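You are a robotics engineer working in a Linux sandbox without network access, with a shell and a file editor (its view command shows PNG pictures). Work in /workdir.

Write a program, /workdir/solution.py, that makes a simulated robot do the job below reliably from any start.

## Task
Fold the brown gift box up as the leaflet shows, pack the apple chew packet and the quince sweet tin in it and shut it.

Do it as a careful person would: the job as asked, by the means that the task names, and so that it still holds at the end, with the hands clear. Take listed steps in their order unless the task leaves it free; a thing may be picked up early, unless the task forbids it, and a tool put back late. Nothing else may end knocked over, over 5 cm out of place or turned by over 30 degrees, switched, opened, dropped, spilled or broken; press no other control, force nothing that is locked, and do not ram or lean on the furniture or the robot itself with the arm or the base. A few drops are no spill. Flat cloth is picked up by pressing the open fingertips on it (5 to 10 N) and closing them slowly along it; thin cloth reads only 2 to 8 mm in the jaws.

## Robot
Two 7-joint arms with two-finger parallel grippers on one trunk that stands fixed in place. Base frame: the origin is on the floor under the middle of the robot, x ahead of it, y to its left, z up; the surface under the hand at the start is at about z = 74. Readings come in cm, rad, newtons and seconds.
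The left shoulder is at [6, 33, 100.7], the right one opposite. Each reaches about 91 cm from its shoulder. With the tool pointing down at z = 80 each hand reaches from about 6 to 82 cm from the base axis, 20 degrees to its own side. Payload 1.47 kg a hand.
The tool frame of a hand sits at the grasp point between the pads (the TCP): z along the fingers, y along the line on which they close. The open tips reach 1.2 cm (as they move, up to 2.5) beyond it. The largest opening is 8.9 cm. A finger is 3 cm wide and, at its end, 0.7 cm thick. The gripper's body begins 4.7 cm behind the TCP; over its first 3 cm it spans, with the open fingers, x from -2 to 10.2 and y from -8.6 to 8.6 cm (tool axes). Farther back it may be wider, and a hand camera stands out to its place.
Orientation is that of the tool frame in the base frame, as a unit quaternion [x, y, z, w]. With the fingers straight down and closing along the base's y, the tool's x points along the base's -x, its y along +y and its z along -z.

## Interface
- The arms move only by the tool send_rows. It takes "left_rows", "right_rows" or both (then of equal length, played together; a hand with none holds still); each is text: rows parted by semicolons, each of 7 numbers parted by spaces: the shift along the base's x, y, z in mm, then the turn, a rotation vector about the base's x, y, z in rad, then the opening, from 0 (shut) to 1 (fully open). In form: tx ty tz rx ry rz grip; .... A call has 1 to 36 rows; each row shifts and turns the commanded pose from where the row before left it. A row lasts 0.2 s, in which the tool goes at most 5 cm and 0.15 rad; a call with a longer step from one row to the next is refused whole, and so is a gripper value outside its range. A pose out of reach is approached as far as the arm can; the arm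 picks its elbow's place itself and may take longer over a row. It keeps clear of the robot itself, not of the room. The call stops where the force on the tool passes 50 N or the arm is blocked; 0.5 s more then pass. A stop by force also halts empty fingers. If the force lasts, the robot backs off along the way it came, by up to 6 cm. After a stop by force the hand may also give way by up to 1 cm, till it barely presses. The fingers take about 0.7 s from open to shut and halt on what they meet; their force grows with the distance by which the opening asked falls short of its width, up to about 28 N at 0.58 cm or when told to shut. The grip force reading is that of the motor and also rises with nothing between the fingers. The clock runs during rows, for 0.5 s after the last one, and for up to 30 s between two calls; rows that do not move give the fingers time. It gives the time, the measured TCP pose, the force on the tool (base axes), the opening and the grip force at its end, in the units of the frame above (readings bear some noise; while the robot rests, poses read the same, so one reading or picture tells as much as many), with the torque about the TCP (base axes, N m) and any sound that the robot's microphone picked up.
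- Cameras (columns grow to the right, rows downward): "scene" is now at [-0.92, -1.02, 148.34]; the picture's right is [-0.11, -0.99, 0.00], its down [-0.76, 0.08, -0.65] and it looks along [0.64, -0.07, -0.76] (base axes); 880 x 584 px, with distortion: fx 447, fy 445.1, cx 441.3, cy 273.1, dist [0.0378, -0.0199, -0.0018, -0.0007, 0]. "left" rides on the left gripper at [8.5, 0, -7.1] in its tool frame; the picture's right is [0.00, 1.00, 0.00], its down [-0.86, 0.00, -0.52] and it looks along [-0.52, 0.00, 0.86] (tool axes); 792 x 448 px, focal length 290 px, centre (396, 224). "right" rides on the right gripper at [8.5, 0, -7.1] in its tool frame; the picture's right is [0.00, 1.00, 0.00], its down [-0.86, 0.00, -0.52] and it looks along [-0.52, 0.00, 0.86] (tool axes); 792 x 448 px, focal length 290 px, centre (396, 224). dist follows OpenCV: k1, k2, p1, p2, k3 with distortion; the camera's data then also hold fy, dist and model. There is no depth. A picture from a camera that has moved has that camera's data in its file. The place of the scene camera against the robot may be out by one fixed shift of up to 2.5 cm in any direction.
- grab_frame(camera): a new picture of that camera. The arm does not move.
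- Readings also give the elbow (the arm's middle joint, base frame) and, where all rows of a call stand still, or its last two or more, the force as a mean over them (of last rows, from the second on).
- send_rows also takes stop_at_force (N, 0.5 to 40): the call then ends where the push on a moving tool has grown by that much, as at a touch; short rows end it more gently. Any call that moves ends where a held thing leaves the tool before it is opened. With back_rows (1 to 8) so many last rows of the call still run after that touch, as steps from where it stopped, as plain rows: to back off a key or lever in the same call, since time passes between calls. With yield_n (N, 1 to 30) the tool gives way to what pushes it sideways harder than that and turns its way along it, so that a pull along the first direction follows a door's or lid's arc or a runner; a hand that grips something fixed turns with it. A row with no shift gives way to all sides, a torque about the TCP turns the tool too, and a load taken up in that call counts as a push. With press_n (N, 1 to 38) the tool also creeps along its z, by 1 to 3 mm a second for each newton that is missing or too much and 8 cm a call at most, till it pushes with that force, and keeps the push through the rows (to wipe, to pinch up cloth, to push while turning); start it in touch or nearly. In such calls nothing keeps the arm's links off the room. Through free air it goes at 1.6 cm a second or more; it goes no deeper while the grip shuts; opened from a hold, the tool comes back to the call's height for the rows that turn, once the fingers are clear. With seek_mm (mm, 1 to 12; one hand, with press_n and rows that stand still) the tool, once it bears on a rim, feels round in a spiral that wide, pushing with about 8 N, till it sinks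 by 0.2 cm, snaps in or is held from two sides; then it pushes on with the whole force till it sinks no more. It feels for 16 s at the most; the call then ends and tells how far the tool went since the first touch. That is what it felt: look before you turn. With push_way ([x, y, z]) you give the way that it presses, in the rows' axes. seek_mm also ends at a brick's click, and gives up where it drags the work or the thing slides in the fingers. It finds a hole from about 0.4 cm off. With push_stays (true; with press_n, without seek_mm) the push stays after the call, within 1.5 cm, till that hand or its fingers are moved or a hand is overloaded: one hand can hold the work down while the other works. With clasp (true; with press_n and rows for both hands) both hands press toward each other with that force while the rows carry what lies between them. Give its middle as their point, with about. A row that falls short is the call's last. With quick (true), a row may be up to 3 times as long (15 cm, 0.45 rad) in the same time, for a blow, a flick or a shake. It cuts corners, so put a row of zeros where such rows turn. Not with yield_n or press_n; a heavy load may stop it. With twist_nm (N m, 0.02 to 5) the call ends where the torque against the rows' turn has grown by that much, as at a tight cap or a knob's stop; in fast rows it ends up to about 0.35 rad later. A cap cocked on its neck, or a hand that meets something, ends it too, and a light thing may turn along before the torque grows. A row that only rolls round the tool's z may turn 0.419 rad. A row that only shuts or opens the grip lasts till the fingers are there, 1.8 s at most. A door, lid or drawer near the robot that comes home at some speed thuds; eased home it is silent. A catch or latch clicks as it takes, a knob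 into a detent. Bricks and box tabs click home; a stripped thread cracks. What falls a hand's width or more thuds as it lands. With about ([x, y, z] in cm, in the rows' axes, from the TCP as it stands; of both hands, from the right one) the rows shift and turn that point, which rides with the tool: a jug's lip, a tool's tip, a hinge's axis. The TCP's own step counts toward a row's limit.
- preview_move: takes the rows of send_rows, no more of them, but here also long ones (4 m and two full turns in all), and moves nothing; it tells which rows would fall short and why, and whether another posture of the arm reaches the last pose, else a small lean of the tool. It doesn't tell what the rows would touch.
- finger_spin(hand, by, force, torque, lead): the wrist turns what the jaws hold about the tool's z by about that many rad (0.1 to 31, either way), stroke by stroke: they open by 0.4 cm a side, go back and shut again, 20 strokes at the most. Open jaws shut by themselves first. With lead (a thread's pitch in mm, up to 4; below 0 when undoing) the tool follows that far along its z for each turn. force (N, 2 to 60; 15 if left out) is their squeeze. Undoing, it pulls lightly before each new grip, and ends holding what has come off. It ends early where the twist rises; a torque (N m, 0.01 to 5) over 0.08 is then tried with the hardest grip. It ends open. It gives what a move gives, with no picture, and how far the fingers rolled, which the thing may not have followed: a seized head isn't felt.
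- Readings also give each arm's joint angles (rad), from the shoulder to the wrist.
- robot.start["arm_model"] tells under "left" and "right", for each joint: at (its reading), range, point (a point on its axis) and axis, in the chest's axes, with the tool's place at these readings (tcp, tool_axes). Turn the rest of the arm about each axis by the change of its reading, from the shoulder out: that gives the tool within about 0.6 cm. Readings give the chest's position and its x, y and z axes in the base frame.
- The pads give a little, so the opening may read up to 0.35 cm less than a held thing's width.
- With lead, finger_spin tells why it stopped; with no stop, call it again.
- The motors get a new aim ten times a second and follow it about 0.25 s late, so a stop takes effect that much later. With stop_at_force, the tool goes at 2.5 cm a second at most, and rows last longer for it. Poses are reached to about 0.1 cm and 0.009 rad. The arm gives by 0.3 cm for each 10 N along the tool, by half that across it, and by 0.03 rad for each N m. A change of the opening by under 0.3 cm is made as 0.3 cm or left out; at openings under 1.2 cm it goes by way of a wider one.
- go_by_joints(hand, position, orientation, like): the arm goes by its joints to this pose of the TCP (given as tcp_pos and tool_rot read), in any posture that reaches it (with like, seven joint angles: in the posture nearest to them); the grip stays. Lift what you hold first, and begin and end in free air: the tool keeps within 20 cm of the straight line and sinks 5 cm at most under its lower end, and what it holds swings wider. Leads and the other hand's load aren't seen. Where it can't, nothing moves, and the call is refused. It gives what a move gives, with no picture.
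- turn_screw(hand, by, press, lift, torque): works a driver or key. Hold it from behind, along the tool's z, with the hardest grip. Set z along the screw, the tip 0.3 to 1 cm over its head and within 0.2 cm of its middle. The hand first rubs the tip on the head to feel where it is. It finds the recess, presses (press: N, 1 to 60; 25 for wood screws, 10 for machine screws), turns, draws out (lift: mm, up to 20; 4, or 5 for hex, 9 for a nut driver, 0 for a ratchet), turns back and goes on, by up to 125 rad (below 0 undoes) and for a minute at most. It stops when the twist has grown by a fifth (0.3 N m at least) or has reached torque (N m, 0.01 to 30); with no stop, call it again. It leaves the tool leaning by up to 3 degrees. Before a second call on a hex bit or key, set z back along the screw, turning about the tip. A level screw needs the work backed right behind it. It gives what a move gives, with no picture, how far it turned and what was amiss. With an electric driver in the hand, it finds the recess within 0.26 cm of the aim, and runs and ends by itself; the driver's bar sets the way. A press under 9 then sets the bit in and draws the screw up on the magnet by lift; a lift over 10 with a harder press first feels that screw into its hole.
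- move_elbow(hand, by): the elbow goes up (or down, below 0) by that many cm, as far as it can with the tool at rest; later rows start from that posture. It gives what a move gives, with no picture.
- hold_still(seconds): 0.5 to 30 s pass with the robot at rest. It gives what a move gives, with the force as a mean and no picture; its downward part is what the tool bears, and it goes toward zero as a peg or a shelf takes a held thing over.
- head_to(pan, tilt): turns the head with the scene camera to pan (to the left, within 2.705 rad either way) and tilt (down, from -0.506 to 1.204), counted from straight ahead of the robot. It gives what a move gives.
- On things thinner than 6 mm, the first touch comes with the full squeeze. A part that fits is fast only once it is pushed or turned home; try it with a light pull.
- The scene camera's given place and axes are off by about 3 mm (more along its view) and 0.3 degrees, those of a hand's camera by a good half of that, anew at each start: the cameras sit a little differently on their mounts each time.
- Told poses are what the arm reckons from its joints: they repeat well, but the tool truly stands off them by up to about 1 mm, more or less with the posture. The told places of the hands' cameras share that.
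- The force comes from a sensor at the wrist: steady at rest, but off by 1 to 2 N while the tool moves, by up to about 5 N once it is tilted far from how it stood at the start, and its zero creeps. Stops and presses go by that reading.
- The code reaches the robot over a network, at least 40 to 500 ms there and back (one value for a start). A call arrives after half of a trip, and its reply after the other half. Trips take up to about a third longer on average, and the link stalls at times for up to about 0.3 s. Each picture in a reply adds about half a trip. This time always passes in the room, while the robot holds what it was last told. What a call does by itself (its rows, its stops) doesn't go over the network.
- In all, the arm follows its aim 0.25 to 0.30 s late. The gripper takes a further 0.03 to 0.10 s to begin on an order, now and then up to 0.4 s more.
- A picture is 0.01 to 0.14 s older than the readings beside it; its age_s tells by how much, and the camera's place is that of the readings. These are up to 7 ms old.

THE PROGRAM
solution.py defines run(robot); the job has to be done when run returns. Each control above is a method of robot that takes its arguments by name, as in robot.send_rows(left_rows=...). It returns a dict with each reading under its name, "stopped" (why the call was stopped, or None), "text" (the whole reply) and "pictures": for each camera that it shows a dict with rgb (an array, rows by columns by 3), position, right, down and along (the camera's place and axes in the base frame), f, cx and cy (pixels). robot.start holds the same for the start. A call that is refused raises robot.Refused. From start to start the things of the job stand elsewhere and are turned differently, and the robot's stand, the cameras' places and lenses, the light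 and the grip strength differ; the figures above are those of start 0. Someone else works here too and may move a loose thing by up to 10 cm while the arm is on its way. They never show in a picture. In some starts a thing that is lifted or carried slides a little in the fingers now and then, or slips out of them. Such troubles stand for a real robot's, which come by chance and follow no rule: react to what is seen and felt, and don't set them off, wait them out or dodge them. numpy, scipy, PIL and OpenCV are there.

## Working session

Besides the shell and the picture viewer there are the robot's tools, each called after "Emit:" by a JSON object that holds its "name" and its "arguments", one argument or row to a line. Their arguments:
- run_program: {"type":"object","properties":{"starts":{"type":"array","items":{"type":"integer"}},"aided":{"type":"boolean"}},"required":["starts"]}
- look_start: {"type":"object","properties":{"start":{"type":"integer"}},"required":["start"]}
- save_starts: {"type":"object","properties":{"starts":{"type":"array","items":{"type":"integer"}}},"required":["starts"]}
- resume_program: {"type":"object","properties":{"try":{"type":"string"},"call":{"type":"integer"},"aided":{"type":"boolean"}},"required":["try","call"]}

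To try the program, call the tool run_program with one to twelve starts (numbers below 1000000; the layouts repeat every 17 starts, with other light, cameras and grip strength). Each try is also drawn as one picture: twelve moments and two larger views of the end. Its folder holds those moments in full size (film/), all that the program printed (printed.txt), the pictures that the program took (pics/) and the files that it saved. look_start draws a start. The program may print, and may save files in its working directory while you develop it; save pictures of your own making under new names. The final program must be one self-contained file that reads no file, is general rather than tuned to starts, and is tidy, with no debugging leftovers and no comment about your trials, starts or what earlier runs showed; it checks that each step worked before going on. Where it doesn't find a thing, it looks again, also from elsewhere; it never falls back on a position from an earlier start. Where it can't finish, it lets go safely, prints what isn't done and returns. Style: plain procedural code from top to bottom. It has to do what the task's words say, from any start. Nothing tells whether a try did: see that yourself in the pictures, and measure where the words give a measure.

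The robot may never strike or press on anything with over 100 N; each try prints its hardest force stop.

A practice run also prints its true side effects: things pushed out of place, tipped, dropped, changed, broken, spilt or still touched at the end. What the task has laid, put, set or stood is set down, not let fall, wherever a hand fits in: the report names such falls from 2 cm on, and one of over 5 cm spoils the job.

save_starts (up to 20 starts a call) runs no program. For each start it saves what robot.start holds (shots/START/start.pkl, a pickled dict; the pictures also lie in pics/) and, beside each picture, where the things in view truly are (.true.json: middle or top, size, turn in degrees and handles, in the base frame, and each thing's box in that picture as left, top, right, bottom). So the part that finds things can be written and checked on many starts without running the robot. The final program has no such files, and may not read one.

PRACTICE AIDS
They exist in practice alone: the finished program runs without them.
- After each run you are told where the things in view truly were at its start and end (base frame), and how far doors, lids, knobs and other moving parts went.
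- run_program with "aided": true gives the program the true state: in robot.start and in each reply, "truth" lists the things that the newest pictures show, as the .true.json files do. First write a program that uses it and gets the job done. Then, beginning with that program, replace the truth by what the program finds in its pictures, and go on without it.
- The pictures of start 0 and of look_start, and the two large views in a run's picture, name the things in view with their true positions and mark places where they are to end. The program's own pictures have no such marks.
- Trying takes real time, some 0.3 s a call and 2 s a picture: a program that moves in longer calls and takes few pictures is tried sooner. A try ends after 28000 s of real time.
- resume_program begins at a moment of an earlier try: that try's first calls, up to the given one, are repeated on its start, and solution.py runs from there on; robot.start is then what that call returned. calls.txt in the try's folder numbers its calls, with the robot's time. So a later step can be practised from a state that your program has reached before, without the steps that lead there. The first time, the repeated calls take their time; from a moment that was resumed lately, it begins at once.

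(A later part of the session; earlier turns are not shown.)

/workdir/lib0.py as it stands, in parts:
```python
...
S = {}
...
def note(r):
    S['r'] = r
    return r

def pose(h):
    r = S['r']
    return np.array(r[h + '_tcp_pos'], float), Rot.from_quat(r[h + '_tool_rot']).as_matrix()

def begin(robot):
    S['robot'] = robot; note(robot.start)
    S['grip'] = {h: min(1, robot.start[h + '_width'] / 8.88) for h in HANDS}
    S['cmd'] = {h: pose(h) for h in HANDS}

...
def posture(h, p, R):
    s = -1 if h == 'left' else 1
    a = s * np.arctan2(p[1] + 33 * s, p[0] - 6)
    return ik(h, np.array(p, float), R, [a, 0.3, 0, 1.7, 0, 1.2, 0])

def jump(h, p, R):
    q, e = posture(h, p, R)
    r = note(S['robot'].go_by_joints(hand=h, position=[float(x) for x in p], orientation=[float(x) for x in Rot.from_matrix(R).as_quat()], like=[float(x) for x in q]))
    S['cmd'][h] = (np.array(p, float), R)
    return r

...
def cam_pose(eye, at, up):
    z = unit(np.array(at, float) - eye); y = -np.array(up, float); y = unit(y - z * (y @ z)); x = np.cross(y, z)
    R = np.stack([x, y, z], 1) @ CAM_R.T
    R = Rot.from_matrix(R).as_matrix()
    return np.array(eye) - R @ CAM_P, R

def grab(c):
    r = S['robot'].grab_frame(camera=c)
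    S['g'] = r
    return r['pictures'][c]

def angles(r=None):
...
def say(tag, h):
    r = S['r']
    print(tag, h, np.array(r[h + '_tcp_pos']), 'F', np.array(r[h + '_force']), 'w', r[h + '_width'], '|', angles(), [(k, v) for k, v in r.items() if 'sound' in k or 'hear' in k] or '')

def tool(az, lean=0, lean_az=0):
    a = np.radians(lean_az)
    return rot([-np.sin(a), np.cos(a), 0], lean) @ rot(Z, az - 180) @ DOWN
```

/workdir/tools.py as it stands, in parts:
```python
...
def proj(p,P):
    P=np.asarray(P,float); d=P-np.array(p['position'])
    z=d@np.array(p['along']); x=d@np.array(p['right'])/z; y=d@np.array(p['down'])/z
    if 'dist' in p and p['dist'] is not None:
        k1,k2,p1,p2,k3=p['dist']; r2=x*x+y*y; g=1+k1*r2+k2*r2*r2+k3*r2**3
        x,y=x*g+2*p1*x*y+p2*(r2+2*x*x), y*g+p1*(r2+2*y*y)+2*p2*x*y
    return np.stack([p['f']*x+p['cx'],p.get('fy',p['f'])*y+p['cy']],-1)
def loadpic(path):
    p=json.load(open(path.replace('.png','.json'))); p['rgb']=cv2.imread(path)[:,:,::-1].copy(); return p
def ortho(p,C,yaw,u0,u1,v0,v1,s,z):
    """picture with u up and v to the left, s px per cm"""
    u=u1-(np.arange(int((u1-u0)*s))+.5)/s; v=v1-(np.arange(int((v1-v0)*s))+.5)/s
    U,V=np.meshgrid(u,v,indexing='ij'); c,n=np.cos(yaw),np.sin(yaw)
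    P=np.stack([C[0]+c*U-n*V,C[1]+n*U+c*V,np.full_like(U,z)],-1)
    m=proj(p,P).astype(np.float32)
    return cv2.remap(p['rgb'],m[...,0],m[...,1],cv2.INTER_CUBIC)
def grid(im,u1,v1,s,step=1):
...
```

View /workdir/tmp/a.png

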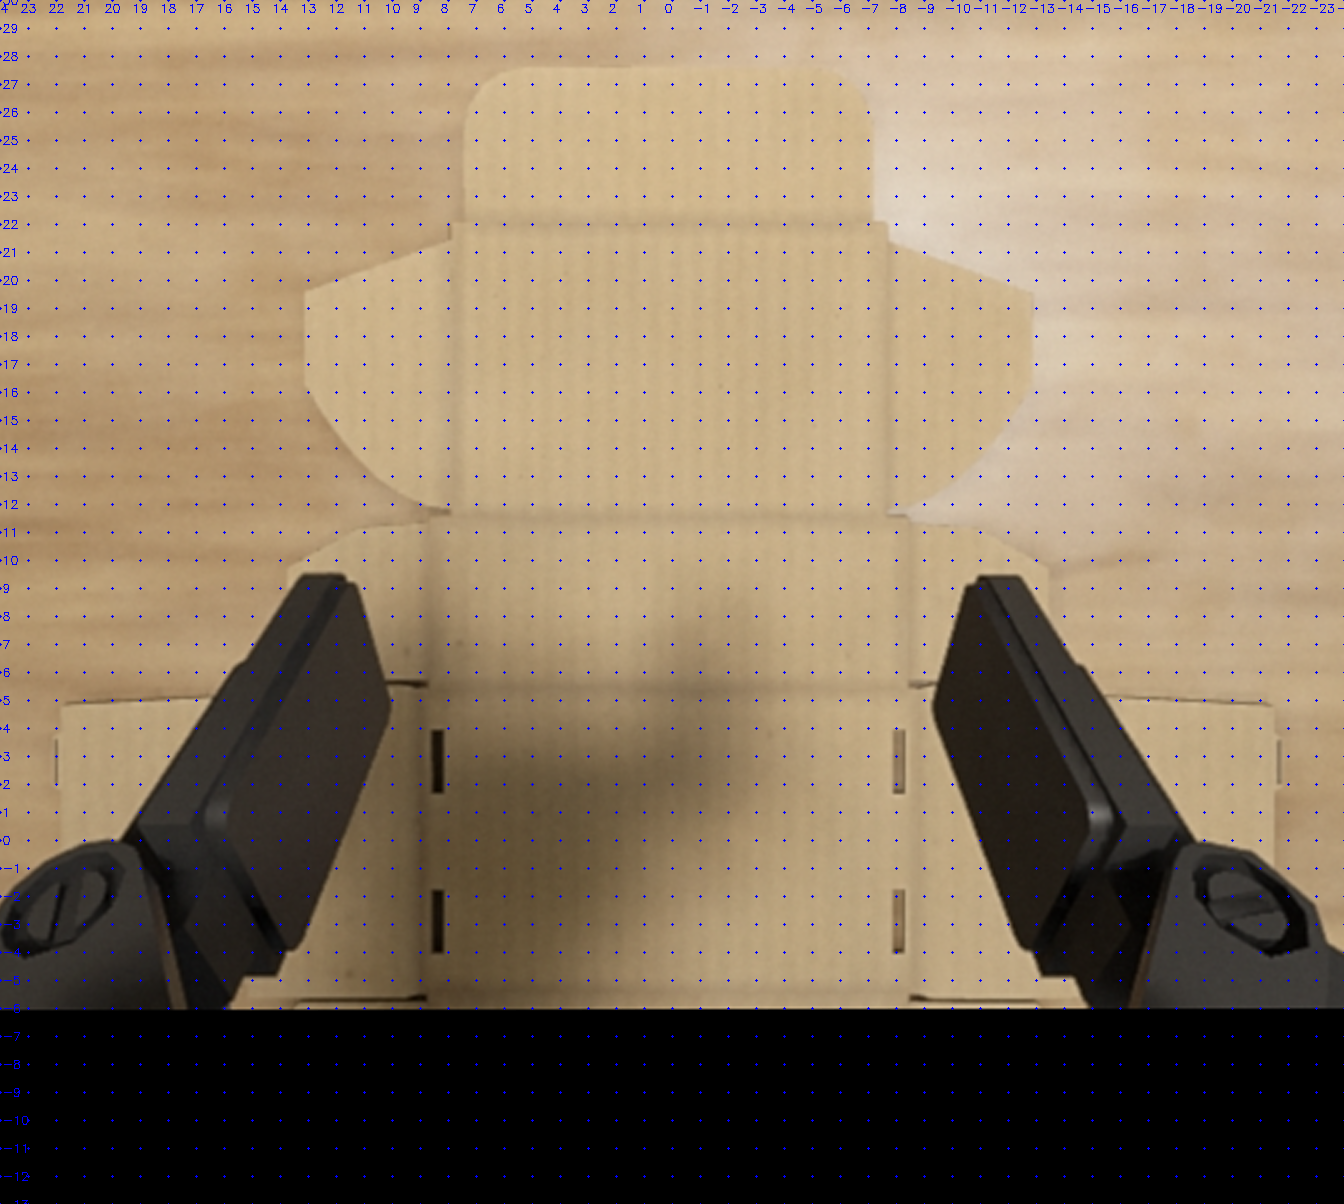

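```bash
cd /workdir; python3 -c "
from tools import *
import glob
fs=sorted(glob.glob('runs/003_start8/pics/*_right.png'))[1:]
C=[55.8,-1.7]
a=grid(ortho(loadpic(fs[4]),C,0,3,13,-24,4,45,74.25),13,4,45)
b=grid(ortho(loadpic(fs[5]),C,0,-13,3,-24,4,45,74.25),3,4,45)
cv2.imwrite('tmp/a.png',np.vstack([a,b])[:,:,::-1])
"
```

```text
(no output)
```

View /workdir/tmp/a.png

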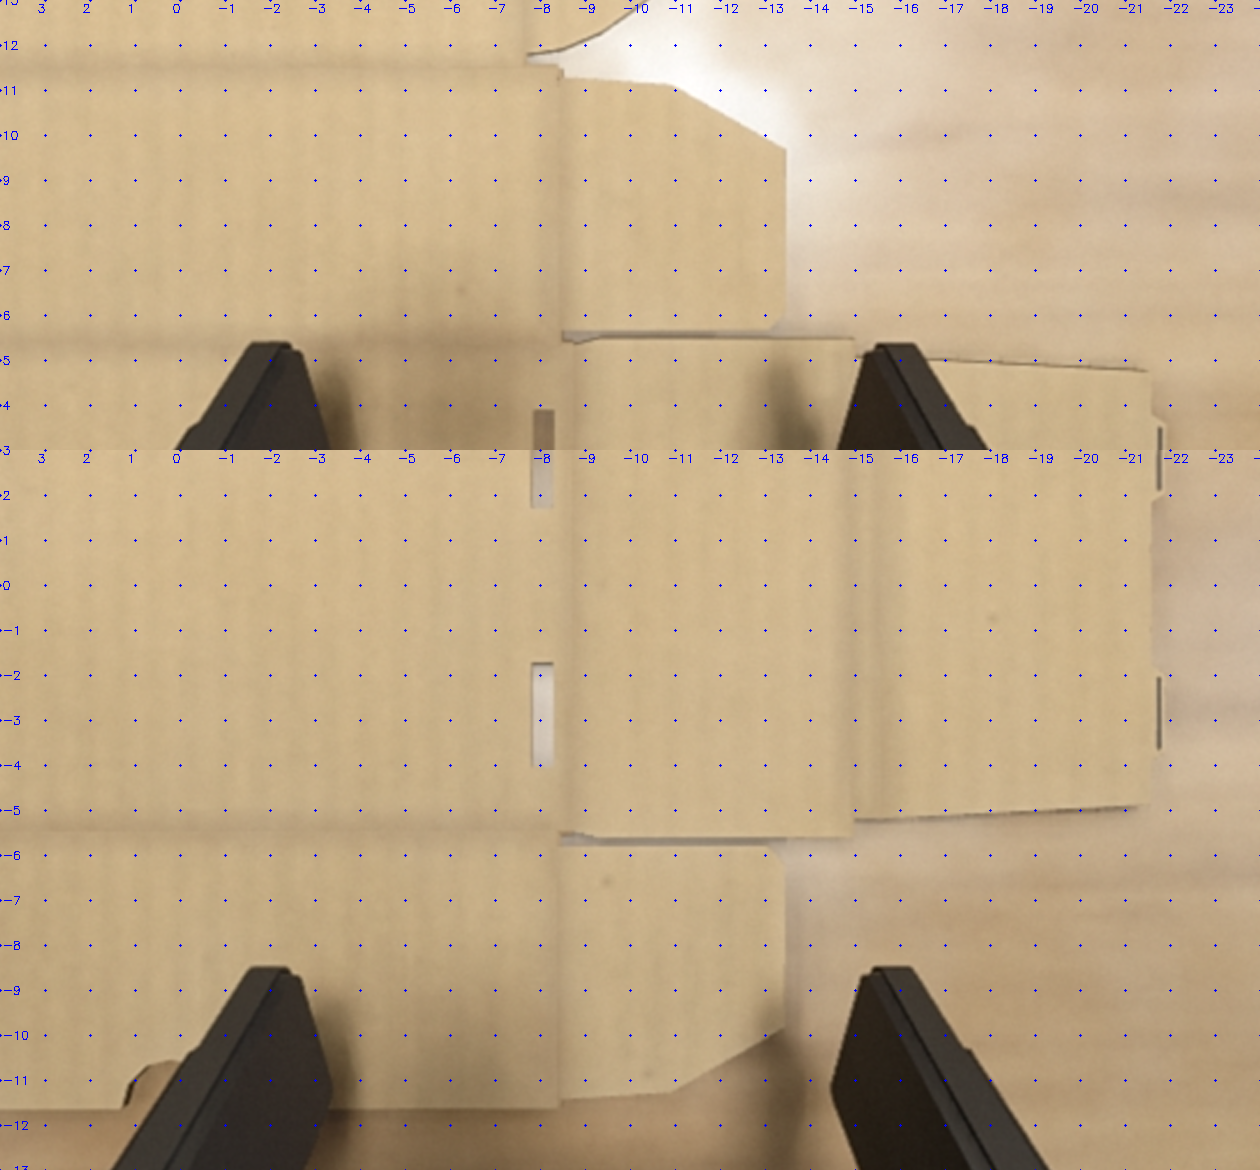

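```bash
cd /workdir; cat >> lib0.py <<'EOF'

def tip_z(w):
    return 5.5 * np.sqrt(1 - ((w / 2 - 0.9) / 5.5) ** 2) - 2.97

def low(R, w):
    c = np.array([[x, y, tip_z(w)] for x in (-1.5, 1.5) for y in (-w / 2 - .7, w / 2 + .7)]) @ R.T
    return c[:, 2].min()

def path(ways, step=4.0, turn=0.13, **kw):
    """ways: hand -> list of (p, R, g); lists of equal length"""
    hs = list(ways); rows = {h: [] for h in hs}
    cur = {h: S['cmd'][h] for h in hs}
    for k in range(len(ways[hs[0]])):
        n = 1; D = {}
        for h in hs:
            p, R, g = ways[h][k]
            p = np.array(p, float)
            d = p - cur[h][0]; w = Rot.from_matrix(R @ cur[h][1].T).as_rotvec()
            n = max(n, int(np.ceil(np.linalg.norm(d) / step - 1e-6)), int(np.ceil(np.linalg.norm(w) / turn - 1e-6)))
            if g is not None: S['grip'][h] = g
            D[h] = (d, w, S['grip'][h]); cur[h] = (p, R)
        for h, (d, w, g) in D.items():
            rows[h] += ['%.3f %.3f %.3f %.5f %.5f %.5f %.4f' % (*(d * 10 / n), *(w / n), g)] * n
    N = len(rows[hs[0]])
    for i in range(0, N, 36):
        r = note(S['robot'].send_rows(**{h + '_rows': ';'.join(rows[h][i:i + 36]) for h in hs}, **kw))
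        bad = [k for k in r if 'reach' in k]
        for k in bad: print(k, r[k])
        if r['stopped']:
            if 'stop_at_force' not in kw: print('stopped', r['stopped'])
            for h in hs: S['cmd'][h] = pose(h)
            return r
    for h in hs: S['cmd'][h] = pose(h) if bad else cur[h]
    return r

def move(h, p=None, R=None, g=None, by=None, **kw):
    p0, R0 = S['cmd'][h]
    if by is not None: p = p0 + np.array(by)
    return path({h: [(p0 if p is None else p, R0 if R is None else R, g)]}, **kw)

def B(u, v, z=0):
    c, s = np.cos(S['yaw']), np.sin(S['yaw'])
    return np.array([S['C'][0] + c * u - s * v, S['C'][1] + s * u + c * v, 74 + z])
EOF
cat > e3.py <<'EOF'
def run(robot):
    begin(robot)
    S['C'] = [55.8, -1.7]; S['yaw'] = 0
    RL = tool(0, 25, 70); RR = tool(-90)
    jump('left', [52, 30, 100], tool(0))
    jump('right', [45, -25, 100], RR)
    grab('scene')
    path({'left': [(B(2, 5, 8), RL, 0)], 'right': [(B(-13.5, -4, 8), RR, 0)]})
    say('above', 'left'); say('above', 'right')
    r = move('left', by=[0, 0, -4]); 
    r = move('left', by=[0, 0, -3], step=.2, stop_at_force=4); say('touch', 'left'); print(r['text']); print(low(RL, 0))
    r = note(robot.hold_still(seconds=.5)); say('still', 'left')
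    r = move('left', by=[0, 0, -.2]); say('press', 'left'); print(S['cmd']['left'][0])
    r = move('left', by=[0, 0, 0]); say('zero', 'left')
    r = move('left', by=[0, 0, 0]); say('zero', 'left')
    move('right', by=[0, 0, -4.5])
    r = move('right', by=[0, 0, -3], step=.15, stop_at_force=3); say('touch', 'right'); say('', 'left')
    z0 = pose('right')[0][2] + 0.03 * r['right_force'][2]
    print('z0', z0)
    def P(rad, a):
        a = np.radians(a)
        p = B(-5.42 - rad * np.cos(a) - .7, -4); p[2] = z0 + 0.04 + rad * np.sin(a); return p
    for rad in (6.6, 6.3, 6.2, 6.1, 6.0):
        move('right', P(rad, 0), step=.3); say('rad %g' % rad, 'right')
    for a in (2, 5, 10, 20, 30, 45, 60):
        move('right', P(6.0, a), step=.3); say('a %g' % a, 'right')
    grab('scene'); print(angles(S['g'])); grab('right'); grab('left')
EOF
cat lib0.py e3.py > solution.py
```

```text
(no output)
```

Emit:
{"name": "run_program", "arguments": {
  "starts": [8],
  "aided": true
}}

```text
start 8: the program ran to its end; ended at 33 s after 27 calls; force stops 0; side effects: gift box is still touched; picture: runs/004_start8/film.png
truly, at the start (base frame, cm): brown gift box middle [55.8, -1.7, 74.1], turned -90.0 degrees; apple chew packet middle [68.6, -42.4, 74.9], turned -47.0 degrees; brown gift box inside top [56.2, -1.7, 74.3], turned -90.0 degrees; quince sweet tin middle [63.2, 31.4, 74.9], turned 92.0 degrees
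truly, at the end (base frame, cm): brown gift box middle [55.8, -1.7, 74.1], turned -90.0 degrees; apple chew packet middle [68.6, -42.4, 74.9], turned -47.0 degrees; brown gift box inside top [56.2, -1.7, 74.3], turned -90.0 degrees; quince sweet tin middle [63.2, 31.4, 74.9], turned 92.0 degrees; brown gift box left outer wall middle [55.8, 10.2, 74.2], turned to 0.0 degrees (shut 90.0, open 0.0); brown gift box front wall middle [47.4, -1.7, 74.2], turned to 0.0 degrees (shut 90.0, open 0.0); brown gift box back wall middle [64.3, -1.7, 74.1], turned to -0.0 degrees (shut 90.0, open 0.0); brown gift box left back ear middle [64.1, 9.2, 74.2], turned to 0.0 degrees (shut 90.0, open 0.0); brown gift box right front ear middle [47.5, -12.6, 74.2], turned to 0.0 degrees (shut 90.0, open 0.0); brown gift box left wall top middle [55.8, 13.6, 74.2], turned to -0.0 degrees (shut 90.0, open 0.0); brown gift box left front ear middle [47.5, 9.2, 74.2], turned to 0.0 degrees (shut 90.0, open 0.0); brown gift box left inner wall middle [55.8, 16.9, 74.2], turned to -0.0 degrees (shut 90.0, open 0.0); brown gift box right outer wall middle [55.8, -13.6, 74.2], turned to 0.0 degrees (shut 90.0, open 0.0); brown gift box lid middle [72.6, -1.7, 74.1], turned to 0.0 degrees (shut 90.0, open 0.0); brown gift box left lid wing middle [72.6, 8.3, 74.2], turned to 0.0 degrees (shut 90.0, open 0.0); brown gift box right wall top middle [55.8, -17.0, 74.2], turned to -0.0 degrees (shut 90.0, open 0.0)
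truly, parts that move: brown gift box left inner wall turns from 90 (shut) to 0 (open) degrees: 0 at the start, 0 to 0 on the way, -0 at the end; brown gift box left wall top turns from 90 (shut) to 0 (open) degrees: 0 at the start, 0 to 0 on the way, -0 at the end; brown gift box left outer wall turns from 90 (shut) to 0 (open) degrees: -0 at the start, -0 to -0 on the way, 0 at the end; brown gift box left front ear turns from 90 (shut) to 0 (open) degrees: -0 at the start, -0 to -0 on the way, 0 at the end; brown gift box left back ear turns from 90 (shut) to 0 (open) degrees: 0 at the start, 0 to 0 on the way, 0 at the end; brown gift box left lid wing turns from 90 (shut) to 0 (open) degrees: 0 at the start, 0 to 0 on the way, 0 at the end; brown gift box front wall turns from 90 (shut) to 0 (open) degrees: 0 at the start, 0 to 0 on the way, 0 at the end; brown gift box back wall turns from 90 (shut) to 0 (open) degrees: -0 at the start, -0 to -0 on the way, -0 at the end
]
left_width: 0.0
left_grip_force: 21.4
left_joint angles: [0.115, 0.714, 0.335, 1.716, 0.318, 0.752, 0.14]
left_elbow: [28.6, 28.7, 119.59]
right_tcp_pos: [42.31, -5.82, 82.03]
right_tool_rot: [-0.706, 0.708, 0.0, -0.001]
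right_force: [0.2, 0.0, -0.1]
right_moment: [-0.01, 0.02, -0.01]
right_width: 0.0
right_grip_force: 20.4
right_joint angles: [0.387, 0.185, 0.257, 2.288, -0.075, 0.679, 2.271]
right_elbow: [15.1, -27.89, 128.6]
left joints allow a turn about the tool's z of: [3.84, -3.142]
chest position: [-0.02, -0.0, 100.71]
chest axes: [[1.0, 0.0, 0.0], [0.0, 1.0, 0.0], [0.0, 0.0, 1.0]]
head pan, tilt: [-0.131, 0.829]
stopped in row 9 (left hand): the force on the tool changed by as much as was asked; the commanded pose now lies on the row's line, as far along as the tool got
-2.720576475923885
still left [57.82  3.24 76.92] F [ 0.7 -0.5  1.1] w 0.0 | box [55.9, -1.7, 74.1] -90.0 t0 
press left [57.79  3.25 76.87] F [ 0.9 -0.2  3. ] w 0.0 | box [55.8, -1.7, 74.1] -90.0 t0 
[57.82  3.24 76.72]
zero left [57.79  3.25 76.87] F [ 1.  -0.3  2.9] w 0.0 | box [55.8, -1.7, 74.1] -90.0 t0 
zero left [57.79  3.25 76.87] F [ 1.  -0.4  2.9] w 0.0 | box [55.8, -1.7, 74.1] -90.0 t0 
touch right [42.33 -5.69 76.43] F [0.3 0.  0.4] w 0.0 | box [55.8, -1.7, 74.1] -90.0 t0 
 left [57.79  3.26 76.89] F [ 0.4 -0.3  1.7] w 0.0 | box [55.8, -1.7, 74.1] -90.0 t0 
z0 76.44200000000001
rad 6.6 right [43.09 -5.71 76.42] F [ 0.  -0.3  0. ] w 0.0 | box [55.8, -1.7, 74.1] -90.0 t0 
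rad 6.3 right [43.34 -5.69 76.45] F [-0.1  0.2 -0.3] w 0.0 | box [55.8, -1.7, 74.1] -90.0 t0 
rad 6.2 right [43.46 -5.73 76.44] F [0.1 0.3 0. ] w 0.0 | box [55.8, -1.7, 74.1] -90.0 t0 
rad 6.1 right [43.54 -5.73 76.45] F [0.1 0.2 0.1] w 0.0 | box [55.8, -1.7, 74.1] -90.0 t0 
rad 6 right [43.65 -5.77 76.45] F [0.2 0.1 0.1] w 0.0 | box [55.8, -1.7, 74.1] -90.0 t0 
a 2 right [43.61 -5.75 76.65] F [0.3 0.2 0.1] w 0.0 | box [55.8, -1.7, 74.1] -90.0 t0 
a 5 right [43.65 -5.74 77.02] F [0.  0.5 0.2] w 0.0 | box [55.8, -1.7, 74.1] -90.0 t0 
a 10 right [43.75 -5.7  77.55] F [0.  0.2 0.2] w 0.0 | box [55.8, -1.7, 74.1] -90.0 t0 
a 20 right [44.08 -5.7  78.56] F [0.  0.2 0.5] w 0.0 | box [55.8, -1.7, 74.1] -90.0 t0 
a 30 right [44.42 -5.72 79.5 ] F [-0.2  0.6  0.1] w 0.0 | box [55.8, -1.7, 74.1] -90.0 t0 
a 45 right [45.43 -5.72 80.79] F [ 0.3  0.5 -0.1] w 0.0 | box [55.8, -1.7, 74.1] -90.0 t0 
a 60 right [46.72 -5.7  81.68] F [0.3 0.2 0. ] w 0.0 | box [55.8, -1.7, 74.1] -90.0 t0 
box [55.8, -1.7, 74.1] -90.0 t0
```

```bash
cd /workdir; cat > e3.py <<'EOF'
def run(robot):
    begin(robot)
    S['C'] = [55.8, -1.7]; S['yaw'] = 0
    RL = tool(0, 25, 70); RR = tool(-90)
    jump('left', [52, 30, 100], tool(0))
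    jump('right', [45, -25, 100], RR)
    grab('scene')
    path({'left': [(B(2, 5, 8), RL, 0)], 'right': [(B(-13.5, -4, 8), RR, 0)]})
    r = move('left', by=[0, 0, -4.5]); 
    r = move('left', by=[0, 0, -3], step=.2, stop_at_force=4); say('touch', 'left')
    r = move('left', by=[0, 0, -.6]); say('press', 'left'); print(S['cmd']['left'][0])
    move('right', by=[0, 0, -5]); say('', 'left')
    r = move('right', by=[0, 0, -3], step=.15, stop_at_force=3); say('touch', 'right'); say('', 'left')
    for i in range(3):
        move('right', by=[0, 0, -.1]); say('down', 'right')
    z0 = 76.43
    def P(rad, a):
        a = np.radians(a)
        p = B(-5.42 - rad * np.cos(a) - .7, -4); p[2] = z0 + 0.02 + rad * np.sin(a); return p
    for rad in (6.6, 6.0, 5.9, 5.8, 5.7, 5.6, 5.5):
        r = move('right', P(rad, 0), step=.3); say('rad %g' % rad, 'right')
        if r['right_force'][0] < -2.5: break
    for a in (2, 5, 10, 20, 30, 45, 60):
        move('right', P(rad, a), step=.3); say('a %g' % a, 'right')
    say('', 'left')
    grab('scene'); print(angles(S['g'])); grab('right'); grab('left')
EOF
cat lib0.py e3.py > solution.py
```

```text
(no output)
```

Emit:
{"name": "run_program", "arguments": {
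  "starts": [8],
  "aided": true
}}

```text
start 8: the program ran to its end; ended at 33 s after 29 calls; force stops 0; side effects: gift box is still touched; picture: runs/005_start8/film.png
truly, at the start (base frame, cm): brown gift box middle [55.8, -1.7, 74.1], turned -90.0 degrees; apple chew packet middle [68.6, -42.4, 74.9], turned -47.0 degrees; brown gift box inside top [56.2, -1.7, 74.3], turned -90.0 degrees; quince sweet tin middle [63.2, 31.4, 74.9], turned 92.0 degrees
truly, at the end (base frame, cm): brown gift box middle [56.3, -1.7, 74.1], turned -89.0 degrees; apple chew packet middle [68.6, -42.4, 74.9], turned -47.0 degrees; brown gift box inside top [56.7, -1.7, 74.3], turned -89.0 degrees; quince sweet tin middle [63.2, 31.4, 74.9], turned 92.0 degrees; brown gift box left outer wall middle [56.1, 10.2, 74.2], turned to 0.0 degrees (shut 90.0, open 0.0); brown gift box front wall middle [47.9, -1.8, 74.2], turned to 1.3 degrees (shut 90.0, open 0.0); brown gift box back wall middle [64.7, -1.6, 74.1], turned to -0.0 degrees (shut 90.0, open 0.0); brown gift box left back ear middle [64.4, 9.3, 74.2], turned to 0.0 degrees (shut 90.0, open 0.0); brown gift box right front ear middle [48.1, -12.7, 74.2], turned to 0.0 degrees (shut 90.0, open 0.0); brown gift box left wall top middle [56.0, 13.6, 74.2], turned to -0.0 degrees (shut 90.0, open 0.0); brown gift box left front ear middle [47.8, 9.0, 74.2], turned to 0.0 degrees (shut 90.0, open 0.0); brown gift box left inner wall middle [56.0, 16.9, 74.2], turned to -0.0 degrees (shut 90.0, open 0.0); brown gift box right outer wall middle [56.5, -13.6, 74.1], turned to -0.0 degrees (shut 90.0, open 0.0); brown gift box lid middle [73.0, -1.5, 74.2], turned to 0.0 degrees (shut 90.0,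 open 0.0); brown gift box left lid wing middle [72.9, 8.5, 74.2], turned to 0.0 degrees (shut 90.0, open 0.0); brown gift box right wall top middle [56.5, -17.0, 74.1], turned to 0.0 degrees (shut 90.0, open 0.0)
truly, parts that move: brown gift box left inner wall turns from 90 (shut) to 0 (open) degrees: 0 at the start, 0 to 0 on the way, -0 at the end; brown gift box left wall top turns from 90 (shut) to 0 (open) degrees: 0 at the start, 0 to 0 on the way, -0 at the end; brown gift box left outer wall turns from 90 (shut) to 0 (open) degrees: -0 at the start, -0 to -0 on the way, 0 at the end; brown gift box left front ear turns from 90 (shut) to 0 (open) degrees: -0 at the start, -0 to -0 on the way, 0 at the end; brown gift box left back ear turns from 90 (shut) to 0 (open) degrees: 0 at the start, 0 to 0 on the way, 0 at the end; brown gift box left lid wing turns from 90 (shut) to 0 (open) degrees: 0 at the start, 0 to 0 on the way, 0 at the end; brown gift box front wall turns from 90 (shut) to 0 (open) degrees: 0 at the start, 0 to 1.4 on the way, 1.3 at the end; brown gift box back wall turns from 90 (shut) to 0 (open) degrees: -0 at the start, -0 to 0.1 on the way, -0 at the end
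touch left [57.81  3.28 76.92] F [-0.2 -0.3  0.7] w 0.0 | box [55.8, -1.7, 74.1] -90.0 t0 
press left [57.87  3.28 76.8 ] F [-1.9  1.3  8.3] w 0.0 | box [55.9, -1.7, 74.1] -90.0 t0 
[57.81  3.28 76.32]
 left [57.87  3.28 76.8 ] F [-1.7  1.3  7.9] w 0.0 | box [55.9, -1.7, 74.1] -90.0 t0 
touch right [42.26 -5.71 76.42] F [0.  0.2 0.1] w 0.0 | box [55.9, -1.7, 74.1] -90.0 t0 
 left [57.87  3.26 76.87] F [-0.2 -0.1  2.2] w 0.0 | box [55.9, -1.7, 74.1] -90.0 t0 
down right [42.28 -5.7  76.42] F [-0.3 -0.3  2.5] w 0.0 | box [55.9, -1.7, 74.1] -90.0 t0 
down right [42.28 -5.7  76.42] F [-1.2 -1.1  5.2] w 0.0 | box [55.9, -1.7, 74.1] -90.0 t0 
down right [42.28 -5.7  76.42] F [-2.  -1.8  7.5] w 0.0 | box [55.9, -1.7, 74.1] -90.0 t0 
rad 6.6 right [43.08 -5.77 76.41] F [-0.6  0.   1.8] w 0.0 | box [55.9, -1.7, 74.1] -90.0 t0 
rad 6 right [43.75 -5.71 76.42] F [-0.5 -0.3  0.7] w 0.0 | box [55.9, -1.7, 74.1] -90.0 t0 
rad 5.9 right [43.8  -5.71 76.42] F [-1.1  0.4  0.3] w 0.0 | box [55.9, -1.7, 74.1] -90.0 t0 
rad 5.8 right [43.88 -5.73 76.43] F [-1.6 -0.1  0.3] w 0.0 | box [56.0, -1.7, 74.1] -90.0 t0 
rad 5.7 right [43.96 -5.7  76.43] F [-2.3 -0.1  0.5] w 0.0 | box [56.1, -1.7, 74.1] -90.0 t0 
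rad 5.6 right [44.02 -5.75 76.4 ] F [-2.3 -0.5  0.3] w 0.0 | box [56.1, -1.7, 74.1] -89.0 t0 
rad 5.5 right [44.22 -5.69 76.43] F [-2.5 -0.9  0.4] w 0.0 | box [56.3, -1.7, 74.1] -89.0 t0 
a 2 right [44.21 -5.68 76.65] F [-1.3  0.  -0.3] w 0.0 | box [56.3, -1.7, 74.2] -89.0 t0, front wall=1.4 
a 5 right [44.3  -5.68 76.88] F [0.  0.1 0.3] w 0.0 | box [56.3, -1.7, 74.1] -89.0 t0, front wall=1.3 
a 10 right [44.35 -5.69 77.39] F [-0.3  0.4 -0.3] w 0.0 | box [56.3, -1.7, 74.1] -89.0 t0, front wall=1.3 
a 20 right [44.58 -5.73 78.32] F [0.  0.3 0. ] w 0.0 | box [56.3, -1.7, 74.1] -89.0 t0, front wall=1.3 
a 30 right [44.97 -5.75 79.23] F [-0.3  0.2  0. ] w 0.0 | box [56.3, -1.7, 74.1] -89.0 t0, front wall=1.3 
a 45 right [45.8  -5.68 80.31] F [0.1 0.5 0. ] w 0.0 | box [56.3, -1.7, 74.1] -89.0 t0, front wall=1.3 
a 60 right [47.   -5.69 81.23] F [-0.1  0.2  0. ] w 0.0 | box [56.3, -1.7, 74.1] -89.0 t0, front wall=1.3 
 left [57.88  3.27 76.87] F [0.9 0.1 2.4] w 0.0 | box [56.3, -1.7, 74.1] -89.0 t0, front wall=1.3 
box [56.3, -1.7, 74.1] -89.0 t0, front wall=1.3
```

```bash
cd /workdir; cat > e3.py <<'EOF'
def run(robot):
    begin(robot)
    S['C'] = [55.8, -1.7]; S['yaw'] = 0
    RL = tool(0, 25, 70); RR = tool(-90)
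    jump('left', [52, 30, 100], tool(0))
    jump('right', [45, -25, 100], RR)
    grab('scene')
    path({'left': [(B(2, 2, 8), RL, 0)], 'right': [(B(-13.5, -3, 8), RR, 0)]})
    r = move('left', by=[0, 0, -4.8]); 
    r = note(robot.send_rows(left_rows=';'.join(['0 0 0 0 0 0 0']*3), press_n=15, push_way=[0,0,-1], push_stays=True)); say('press', 'left')
    print(r['text'][-600:])
    move('right', by=[0, 0, -5]); say('', 'left')
    z0 = 76.43
    def P(rad, a):
        a = np.radians(a)
        p = B(-5.42 - rad * np.cos(a) - .6, -3); p[2] = z0 + 0.02 + rad * np.sin(a); return p
    for rad in (6.6, 6.0, 5.8, 5.7, 5.6, 5.5):
        r = move('right', P(rad, 0), step=.3); say('rad %g' % rad, 'right')
        if r['right_force'][0] < -4: break
    for a in (2, 4, 6, 10, 15, 20, 30, 45, 60):
        move('right', P(rad, a), step=.3); say('a %g' % a, 'right')
    say('', 'left')
    move('right', by=[-3,0,0]); say('free', 'right')
    note(robot.hold_still(seconds=5)); say('5s', 'right')
    grab('scene'); print(angles(S['g'])); grab('right'); grab('left')
EOF
cat lib0.py e3.py > solution.py
```

```text
(no output)
```

Emit:
{"name": "run_program", "arguments": {
  "starts": [8],
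  "aided": true
}}

```text
start 8: the program ran to its end; ended at 35 s after 27 calls; force stops 0; side effects: gift box is still touched; picture: runs/006_start8/film.png
truly, at the start (base frame, cm): brown gift box middle [55.8, -1.7, 74.1], turned -90.0 degrees; apple chew packet middle [68.6, -42.4, 74.9], turned -47.0 degrees; brown gift box inside top [56.2, -1.7, 74.3], turned -90.0 degrees; quince sweet tin middle [63.2, 31.4, 74.9], turned 92.0 degrees
truly, at the end (base frame, cm): brown gift box middle [56.0, -1.8, 74.1], turned -90.0 degrees; brown gift box inside top [56.4, -1.8, 74.3], turned -90.0 degrees; quince sweet tin middle [63.2, 31.4, 74.9], turned 92.0 degrees; brown gift box back wall middle [64.4, -1.8, 74.2], turned to 0.0 degrees (shut 90.0, open 0.0); brown gift box front wall middle [47.5, -1.8, 74.2], turned to -0.0 degrees (shut 90.0, open 0.0); brown gift box left outer wall middle [56.0, 10.1, 74.2], turned to 0.0 degrees (shut 90.0, open 0.0); brown gift box left back ear middle [64.3, 9.1, 74.2], turned to 0.0 degrees (shut 90.0, open 0.0); brown gift box right front ear middle [47.6, -12.6, 74.2], turned to 0.0 degrees (shut 90.0, open 0.0); brown gift box left wall top middle [56.0, 13.5, 74.2], turned to -0.0 degrees (shut 90.0, open 0.0); brown gift box left front ear middle [47.7, 9.1, 74.2], turned to 0.0 degrees (shut 90.0, open 0.0); brown gift box right outer wall middle [56.0, -13.7, 74.1], turned to 0.0 degrees (shut 90.0, open 0.0); brown gift box right back ear middle [64.3, -12.6, 74.2], turned to 0.0 degrees (shut 90.0, open 0.0); brown gift box lid middle [72.7, -1.8, 74.2], turned to -0.0 degrees (shut 90.0, open 0.0); brown gift box left inner wall middle [56.0, 16.9, 74.2], turned to -0.0 degrees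 (shut 90.0, open 0.0); brown gift box left lid wing middle [72.7, 8.2, 74.2], turned to 0.0 degrees (shut 90.0, open 0.0); brown gift box right wall top middle [56.0, -17.0, 74.2], turned to 0.0 degrees (shut 90.0, open 0.0)
truly, parts that move: brown gift box left inner wall turns from 90 (shut) to 0 (open) degrees: 0 at the start, 0 to 0 on the way, -0 at the end; brown gift box left wall top turns from 90 (shut) to 0 (open) degrees: 0 at the start, 0 to 0 on the way, -0 at the end; brown gift box left outer wall turns from 90 (shut) to 0 (open) degrees: -0 at the start, -0 to -0 on the way, 0 at the end; brown gift box left front ear turns from 90 (shut) to 0 (open) degrees: -0 at the start, -0 to -0 on the way, 0 at the end; brown gift box left back ear turns from 90 (shut) to 0 (open) degrees: 0 at the start, 0 to 0 on the way, 0 at the end; brown gift box left lid wing turns from 90 (shut) to 0 (open) degrees: 0 at the start, 0 to 0 on the way, 0 at the end; brown gift box front wall turns from 90 (shut) to 0 (open) degrees: 0 at the start, 0 to 0 on the way, -0 at the end; brown gift box back wall turns from 90 (shut) to 0 (open) degrees: -0 at the start, -0 to -0 on the way, 0 at the end
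press left [57.92  0.23 76.75] F [-5.   2.7 14.5] w 0.0 | box [55.9, -1.7, 74.1] -90.0 t0 
0.297, 0.742, 0.187]
left_elbow: [29.09, 27.6, 118.69]
right_tcp_pos: [42.28, -4.63, 82.04]
right_tool_rot: [-0.706, 0.708, -0.001, -0.001]
right_force: [0.1, 0.1, -0.1]
right_mean force: [0.19, 0.05, -0.01]
right_moment: [-0.02, 0.02, -0.01]
right_width: 0.0
right_grip_force: 20.6
right_joint angles: [0.401, 0.204, 0.264, 2.262, -0.086, 0.684, 2.297]
right_elbow: [15.51, -27.5, 128.41]
left joints allow a turn about the tool's z of: [3.84, -3.142]
chest position: [-0.06, 0.01, 100.71]
chest axes: [[1.0, 0.0, 0.0004], [0.0, 1.0, -0.0001], [-0.0004, 0.0001, 1.0]]
head pan, tilt: [-0.131, 0.829]
 left [57.96  0.22 76.75] F [-4.5  2.6 14.9] w 0.0 | box [55.9, -1.7, 74.1] -90.0 t0 
rad 6.6 right [43.14 -4.72 76.52] F [-0.2  0.7  0.4] w 0.0 | box [55.9, -1.7, 74.1] -90.0 t0 
rad 6 right [43.77 -4.69 76.49] F [-0.3  0.  -0.2] w 0.0 | box [55.9, -1.7, 74.1] -90.0 t0 
rad 5.8 right [43.91 -4.67 76.62] F [-2.1  0.3  2.7] w 0.0 | box [55.9, -1.7, 74.1] -90.0 t0 
rad 5.7 right [44.04 -4.64 76.67] F [-2.   0.5  3.7] w 0.0 | box [55.9, -1.7, 74.1] -90.0 t0 
rad 5.6 right [44.06 -4.63 76.64] F [-2.4 -0.1  3.9] w 0.0 | box [55.9, -1.7, 74.1] -90.0 t0 
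rad 5.5 right [44.15 -4.62 76.68] F [-3.  -0.1  5.6] w 0.0 | box [55.9, -1.7, 74.1] -90.0 t0 
a 2 right [44.26 -4.7  76.71] F [-1.8  0.4  2.9] w 0.0 | box [56.0, -1.7, 74.1] -90.0 t0 
a 4 right [44.25 -4.74 76.8 ] F [-0.1  0.3  0.2] w 0.0 | box [56.0, -1.7, 74.1] -90.0 t0 
a 6 right [44.3  -4.62 76.99] F [0.3 0.  0.2] w 0.0 | box [56.0, -1.7, 74.1] -90.0 t0 
a 10 right [44.36 -4.66 77.35] F [-0.4  0.3 -0.1] w 0.0 | box [56.0, -1.8, 74.1] -90.0 t0 
a 15 right [44.43 -4.67 77.81] F [0.2 0.2 0.1] w 0.0 | box [56.0, -1.8, 74.1] -90.0 t0 
a 20 right [44.64 -4.62 78.34] F [0.2 0.3 0.3] w 0.0 | box [56.0, -1.8, 74.1] -90.0 t0 
a 30 right [45.01 -4.68 79.17] F [ 0.   0.2 -0.1] w 0.0 | box [56.0, -1.8, 74.1] -90.0 t0 
a 45 right [45.83 -4.65 80.33] F [0.1 0.5 0.2] w 0.0 | box [56.0, -1.8, 74.1] -90.0 t0 
a 60 right [46.99 -4.68 81.13] F [0.1 0.1 0.1] w 0.0 | box [56.0, -1.8, 74.1] -90.0 t0 
 left [57.95  0.21 76.76] F [-3.3  2.1 14.1] w 0.0 | box [56.0, -1.8, 74.1] -90.0 t0 
free right [44.01 -4.63 81.16] F [-0.1  0.1 -0.1] w 0.0 | box [56.0, -1.8, 74.1] -90.0 t0 
5s right [44.04 -4.64 81.15] F [-0.1  0.  -0.1] w 0.0 | box [56.0, -1.8, 74.1] -90.0 t0 
box [56.0, -1.8, 74.1] -90.0 t0
```

```bash
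cd /workdir; cat > e4.py <<'EOF'
def touchdown(h, xy, R, g, zguess):
    move(h, [xy[0], xy[1], zguess + 1.5], R, g)
    move(h, [xy[0], xy[1], zguess + .35], R, g)
    r = move(h, by=[0, 0, -1.2], step=.06, stop_at_force=2.5)
    r = move(h, by=[0, 0, -.15])
    p, R1 = pose(h)
    move(h, by=[0, 0, 1.5])
    return p, R1, r

def run(robot):
    begin(robot)
    jump('right', [55, -35, 100], tool(0))
    xy = [52, -36]
    for g, lz, leans in [(.5, 90, (0, 5, 10, 20, 30, 40, 50, 60)), (0, 90, (0, 10, 30, 45)), (0, 180, (5, 10, 20, 30, 45, 60))]:
        for lean in leans:
            R = tool(0, -lean if lz == 90 else lean, lz); w = g * 8.88
            p, R1, r = touchdown('right', xy, R, g, 74 - low(R, w))
            print(g, lz, lean, 'w', r['right_width'], 'dir', np.round(-R1[2], 4).tolist(), 'h %.3f model %.3f' % (p[2] - 74, -low(R1, r['right_width'])), r['right_force'])
    move('right', [50, -15, 100], tool(90), 0)
    p, R = cam_pose([50,2,101],[50,-15,101],[0,0,1])
    print(p, posture('left', p, R))
    jump('left', [50, 30, 100], tool(-90))
    move('left', p + [0, 15, 0], R); move('left', p, R)
    for az, g in [(90,0),(90,1),(0,1),(0,.5),(0,0),(-90,0),(-90,1)]:
        move('right', [50,-15,100], tool(az), g); note(robot.hold_still(seconds=.7))
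        pic = grab('left')
        pickle.dump((pic, pose('right'), S['r']['right_width']), open('grip_%d_%g.pkl' % (az, g), 'wb'))
EOF
cat lib0.py e4.py > solution.py
```

```text
(no output)
```

Emit:
{"name": "run_program", "arguments": {
  "starts": [8]
}}

```text
start 8: the program ran to its end; ended at 149 s after 116 calls; force stops 0; side effects: none; picture: runs/007_start8/film.png
truly, at the start (base frame, cm): brown gift box middle [55.8, -1.7, 74.1], turned -90.0 degrees; apple chew packet middle [68.6, -42.4, 74.9], turned -47.0 degrees; brown gift box inside top [56.2, -1.7, 74.3], turned -90.0 degrees; quince sweet tin middle [63.2, 31.4, 74.9], turned 92.0 degrees
truly, at the end (base frame, cm): brown gift box middle [55.8, -1.7, 74.1], turned -90.0 degrees; apple chew packet middle [68.6, -42.4, 74.9], turned -47.0 degrees; brown gift box inside top [56.2, -1.7, 74.3], turned -90.0 degrees; quince sweet tin middle [63.2, 31.4, 74.9], turned 92.0 degrees; brown gift box right front ear middle [47.5, -12.6, 74.1], turned to -0.0 degrees (shut 90.0, open 0.0); brown gift box front wall middle [47.4, -1.7, 74.1], turned to 0.0 degrees (shut 90.0, open 0.0); brown gift box right outer wall middle [55.8, -13.6, 74.1], turned to -0.0 degrees (shut 90.0, open 0.0); brown gift box right wall top middle [55.8, -17.0, 74.1], turned to 0.0 degrees (shut 90.0, open 0.0); brown gift box right inner wall middle [55.8, -20.3, 74.1], turned to 0.0 degrees (shut 90.0, open 0.0); brown gift box right back ear middle [64.1, -12.5, 74.1], turned to 0.0 degrees (shut 90.0, open 0.0); brown gift box back wall middle [64.3, -1.7, 74.1], turned to -0.0 degrees (shut 90.0, open 0.0); brown gift box left front ear middle [47.5, 9.2, 74.1], turned to -0.0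 degrees (shut 90.0, open 0.0); brown gift box left outer wall middle [55.8, 10.2, 74.1], turned to -0.0 degrees (shut 90.0, open 0.0); brown gift box left back ear middle [64.1, 9.2, 74.1], turned to 0.0 degrees (shut 90.0, open 0.0); brown gift box right lid wing middle [72.6, -11.6, 74.1], turned to 0.0 degrees (shut 90.0, open 0.0); brown gift box left wall top middle [55.8, 13.6, 74.1], turned to 0.0 degrees (shut 90.0, open 0.0)
truly, parts that move: brown gift box right inner wall turns from 90 (shut) to 0 (open) degrees: 0 at the start, 0 to 0 on the way, 0 at the end; brown gift box right wall top turns from 90 (shut) to 0 (open) degrees: 0 at the start, 0 to 0 on the way, 0 at the end; brown gift box right outer wall turns from 90 (shut) to 0 (open) degrees: -0 at the start, -0 to -0 on the way, -0 at the end; brown gift box right front ear turns from 90 (shut) to 0 (open) degrees: -0 at the start, -0 to -0 on the way, -0 at the end; brown gift box right back ear turns from 90 (shut) to 0 (open) degrees: 0 at the start, 0 to 0 on the way, 0 at the end; brown gift box right lid wing turns from 90 (shut) to 0 (open) degrees: 0 at the start, 0 to 0 on the way, 0 at the end; brown gift box front wall turns from 90 (shut) to 0 (open) degrees: 0 at the start, 0 to 0 on the way, 0 at the end; brown gift box back wall turns from 90 (shut) to 0 (open) degrees: -0 at the start, -0 to -0 on the way, -0 at the end
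0.5 90 0 w 4.44 dir [-0.004, 0.002, 1.0] h 2.350 model 2.381 [-0.6, 0.5, 2.4]
0.5 90 5 w 4.44 dir [0.0021, 0.0799, 0.9968] h 2.560 model 2.598 [-0.4, 0.6, 2.2]
0.5 90 10 w 4.44 dir [0.0018, 0.1734, 0.9849] h 2.770 model 2.842 [-0.1, 0.4, 2.4]
0.5 90 20 w 4.44 dir [-0.0016, 0.3408, 0.9401] h 3.140 model 3.225 [-0.7, -0.1, 2.4]
0.5 90 30 w 4.44 dir [-0.0009, 0.4969, 0.8678] h 3.410 model 3.508 [-0.3, -0.4, 3.1]
0.5 90 40 w 4.44 dir [-0.0007, 0.6446, 0.7646] h 3.530 model 3.695 [-0.3, -0.7, 2.4]
0.5 90 50 w 4.4 dir [0.0054, 0.7666, 0.642] h 3.750 model 3.756 [-0.5, -0.6, 2.6]
0.5 90 60 w 4.4 dir [-0.0035, 0.8647, 0.5023] h 3.850 model 3.705 [-0.4, -0.8, 2.3]
0 90 0 w 0.0 dir [-0.0, -0.0, 1.0] h 2.410 model 2.456 [-0.4, 0.6, 2.3]
0 90 10 w 0.0 dir [-0.0022, 0.1675, 0.9859] h 2.450 model 2.542 [-0.9, -0.2, 2.5]
0 90 30 w 0.0 dir [0.0025, 0.5057, 0.8627] h 2.310 model 2.476 [-0.9, 0.2, 3.1]
0 90 45 w 0.0 dir [-0.0, 0.7075, 0.7068] h 2.070 model 2.231 [-0.8, -0.4, 3.1]
0 180 5 w 0.0 dir [-0.0859, -0.0042, 0.9963] h 2.540 model 2.579 [-0.3, 0.2, 2.7]
0 180 10 w 0.0 dir [-0.1753, -0.0035, 0.9845] h 2.650 model 2.683 [-0.1, 0.2, 3.1]
0 180 20 w 0.0 dir [-0.3426, 0.0056, 0.9395] h 2.790 model 2.825 [0.0, -0.2, 2.8]
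0 180 30 w 0.0 dir [-0.5024, -0.0033, 0.8646] h 2.830 model 2.879 [0.0, 0.3, 3.0]
0 180 45 w 0.0 dir [-0.7075, -0.0008, 0.7068] h 2.760 model 2.797 [0.7, 0.1, 3.5]
0 180 60 w 0.0 dir [-0.8638, 0.0007, 0.5038] h 2.490 model 2.534 [1.3, -0.3, 3.6]
[50.   -8.48 97.4 ] (array([ 0.39,  0.73, -0.  ,  2.  ,  2.14,  1.93, -2.74]), np.float64(3.0321485964998943e-16))
```

```bash
cd /workdir; ls runs/007_start8; python3 -c "
from tools import *
def view(n,ax,s=40):
    pic,(p,R),w=pickle.load(open('runs/007_start8/'+n,'rb'))
    a=np.arange(-10*s,10*s)/s if ax==1 else np.arange(-7*s,12*s)/s; z=np.arange(-14*s,3*s)/s
    A,Zz=np.meshgrid(a,z)
    P=p+A[...,None]*R[:,ax]+Zz[...,None]*R[:,2]
    m=proj(pic,P).astype(np.float32)
    im=cv2.remap(pic['rgb'],m[...,0],m[...,1],cv2.INTER_CUBIC)
    im=(255*(im/255.)**.55).astype(np.uint8)
    for i in range(0,len(z),s):
        cv2.putText(im,'%d'%z[i],(0,i+4),0,.4,(255,0,0))
        for j in range(0,len(a),s): cv2.circle(im,(j,i),1,(255,0,0),-1)
    for j in range(0,len(a),s): cv2.putText(im,'%d'%a[j],(j-4,len(z)-4),0,.4,(255,0,0))
    return im
r1=np.hstack([view('grip_-90_0.pkl',1),view('grip_-90_1.pkl',1)])
r2=np.hstack([view('grip_0_0.pkl',0),view('grip_0_1.pkl',0)])
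r2=np.pad(r2,((0,0),(0,r1.shape[1]-r2.shape[1]),(0,0)))
cv2.imwrite('tmp/a.png',np.vstack([r1,r2])[:,:,::-1])
"
```

```text
calls.txt
film
film.png
grip_-90_0.pkl
grip_-90_1.pkl
grip_0_0.5.pkl
grip_0_0.pkl
grip_0_1.pkl
grip_90_0.pkl
grip_90_1.pkl
pics
printed.txt
solution.py
```

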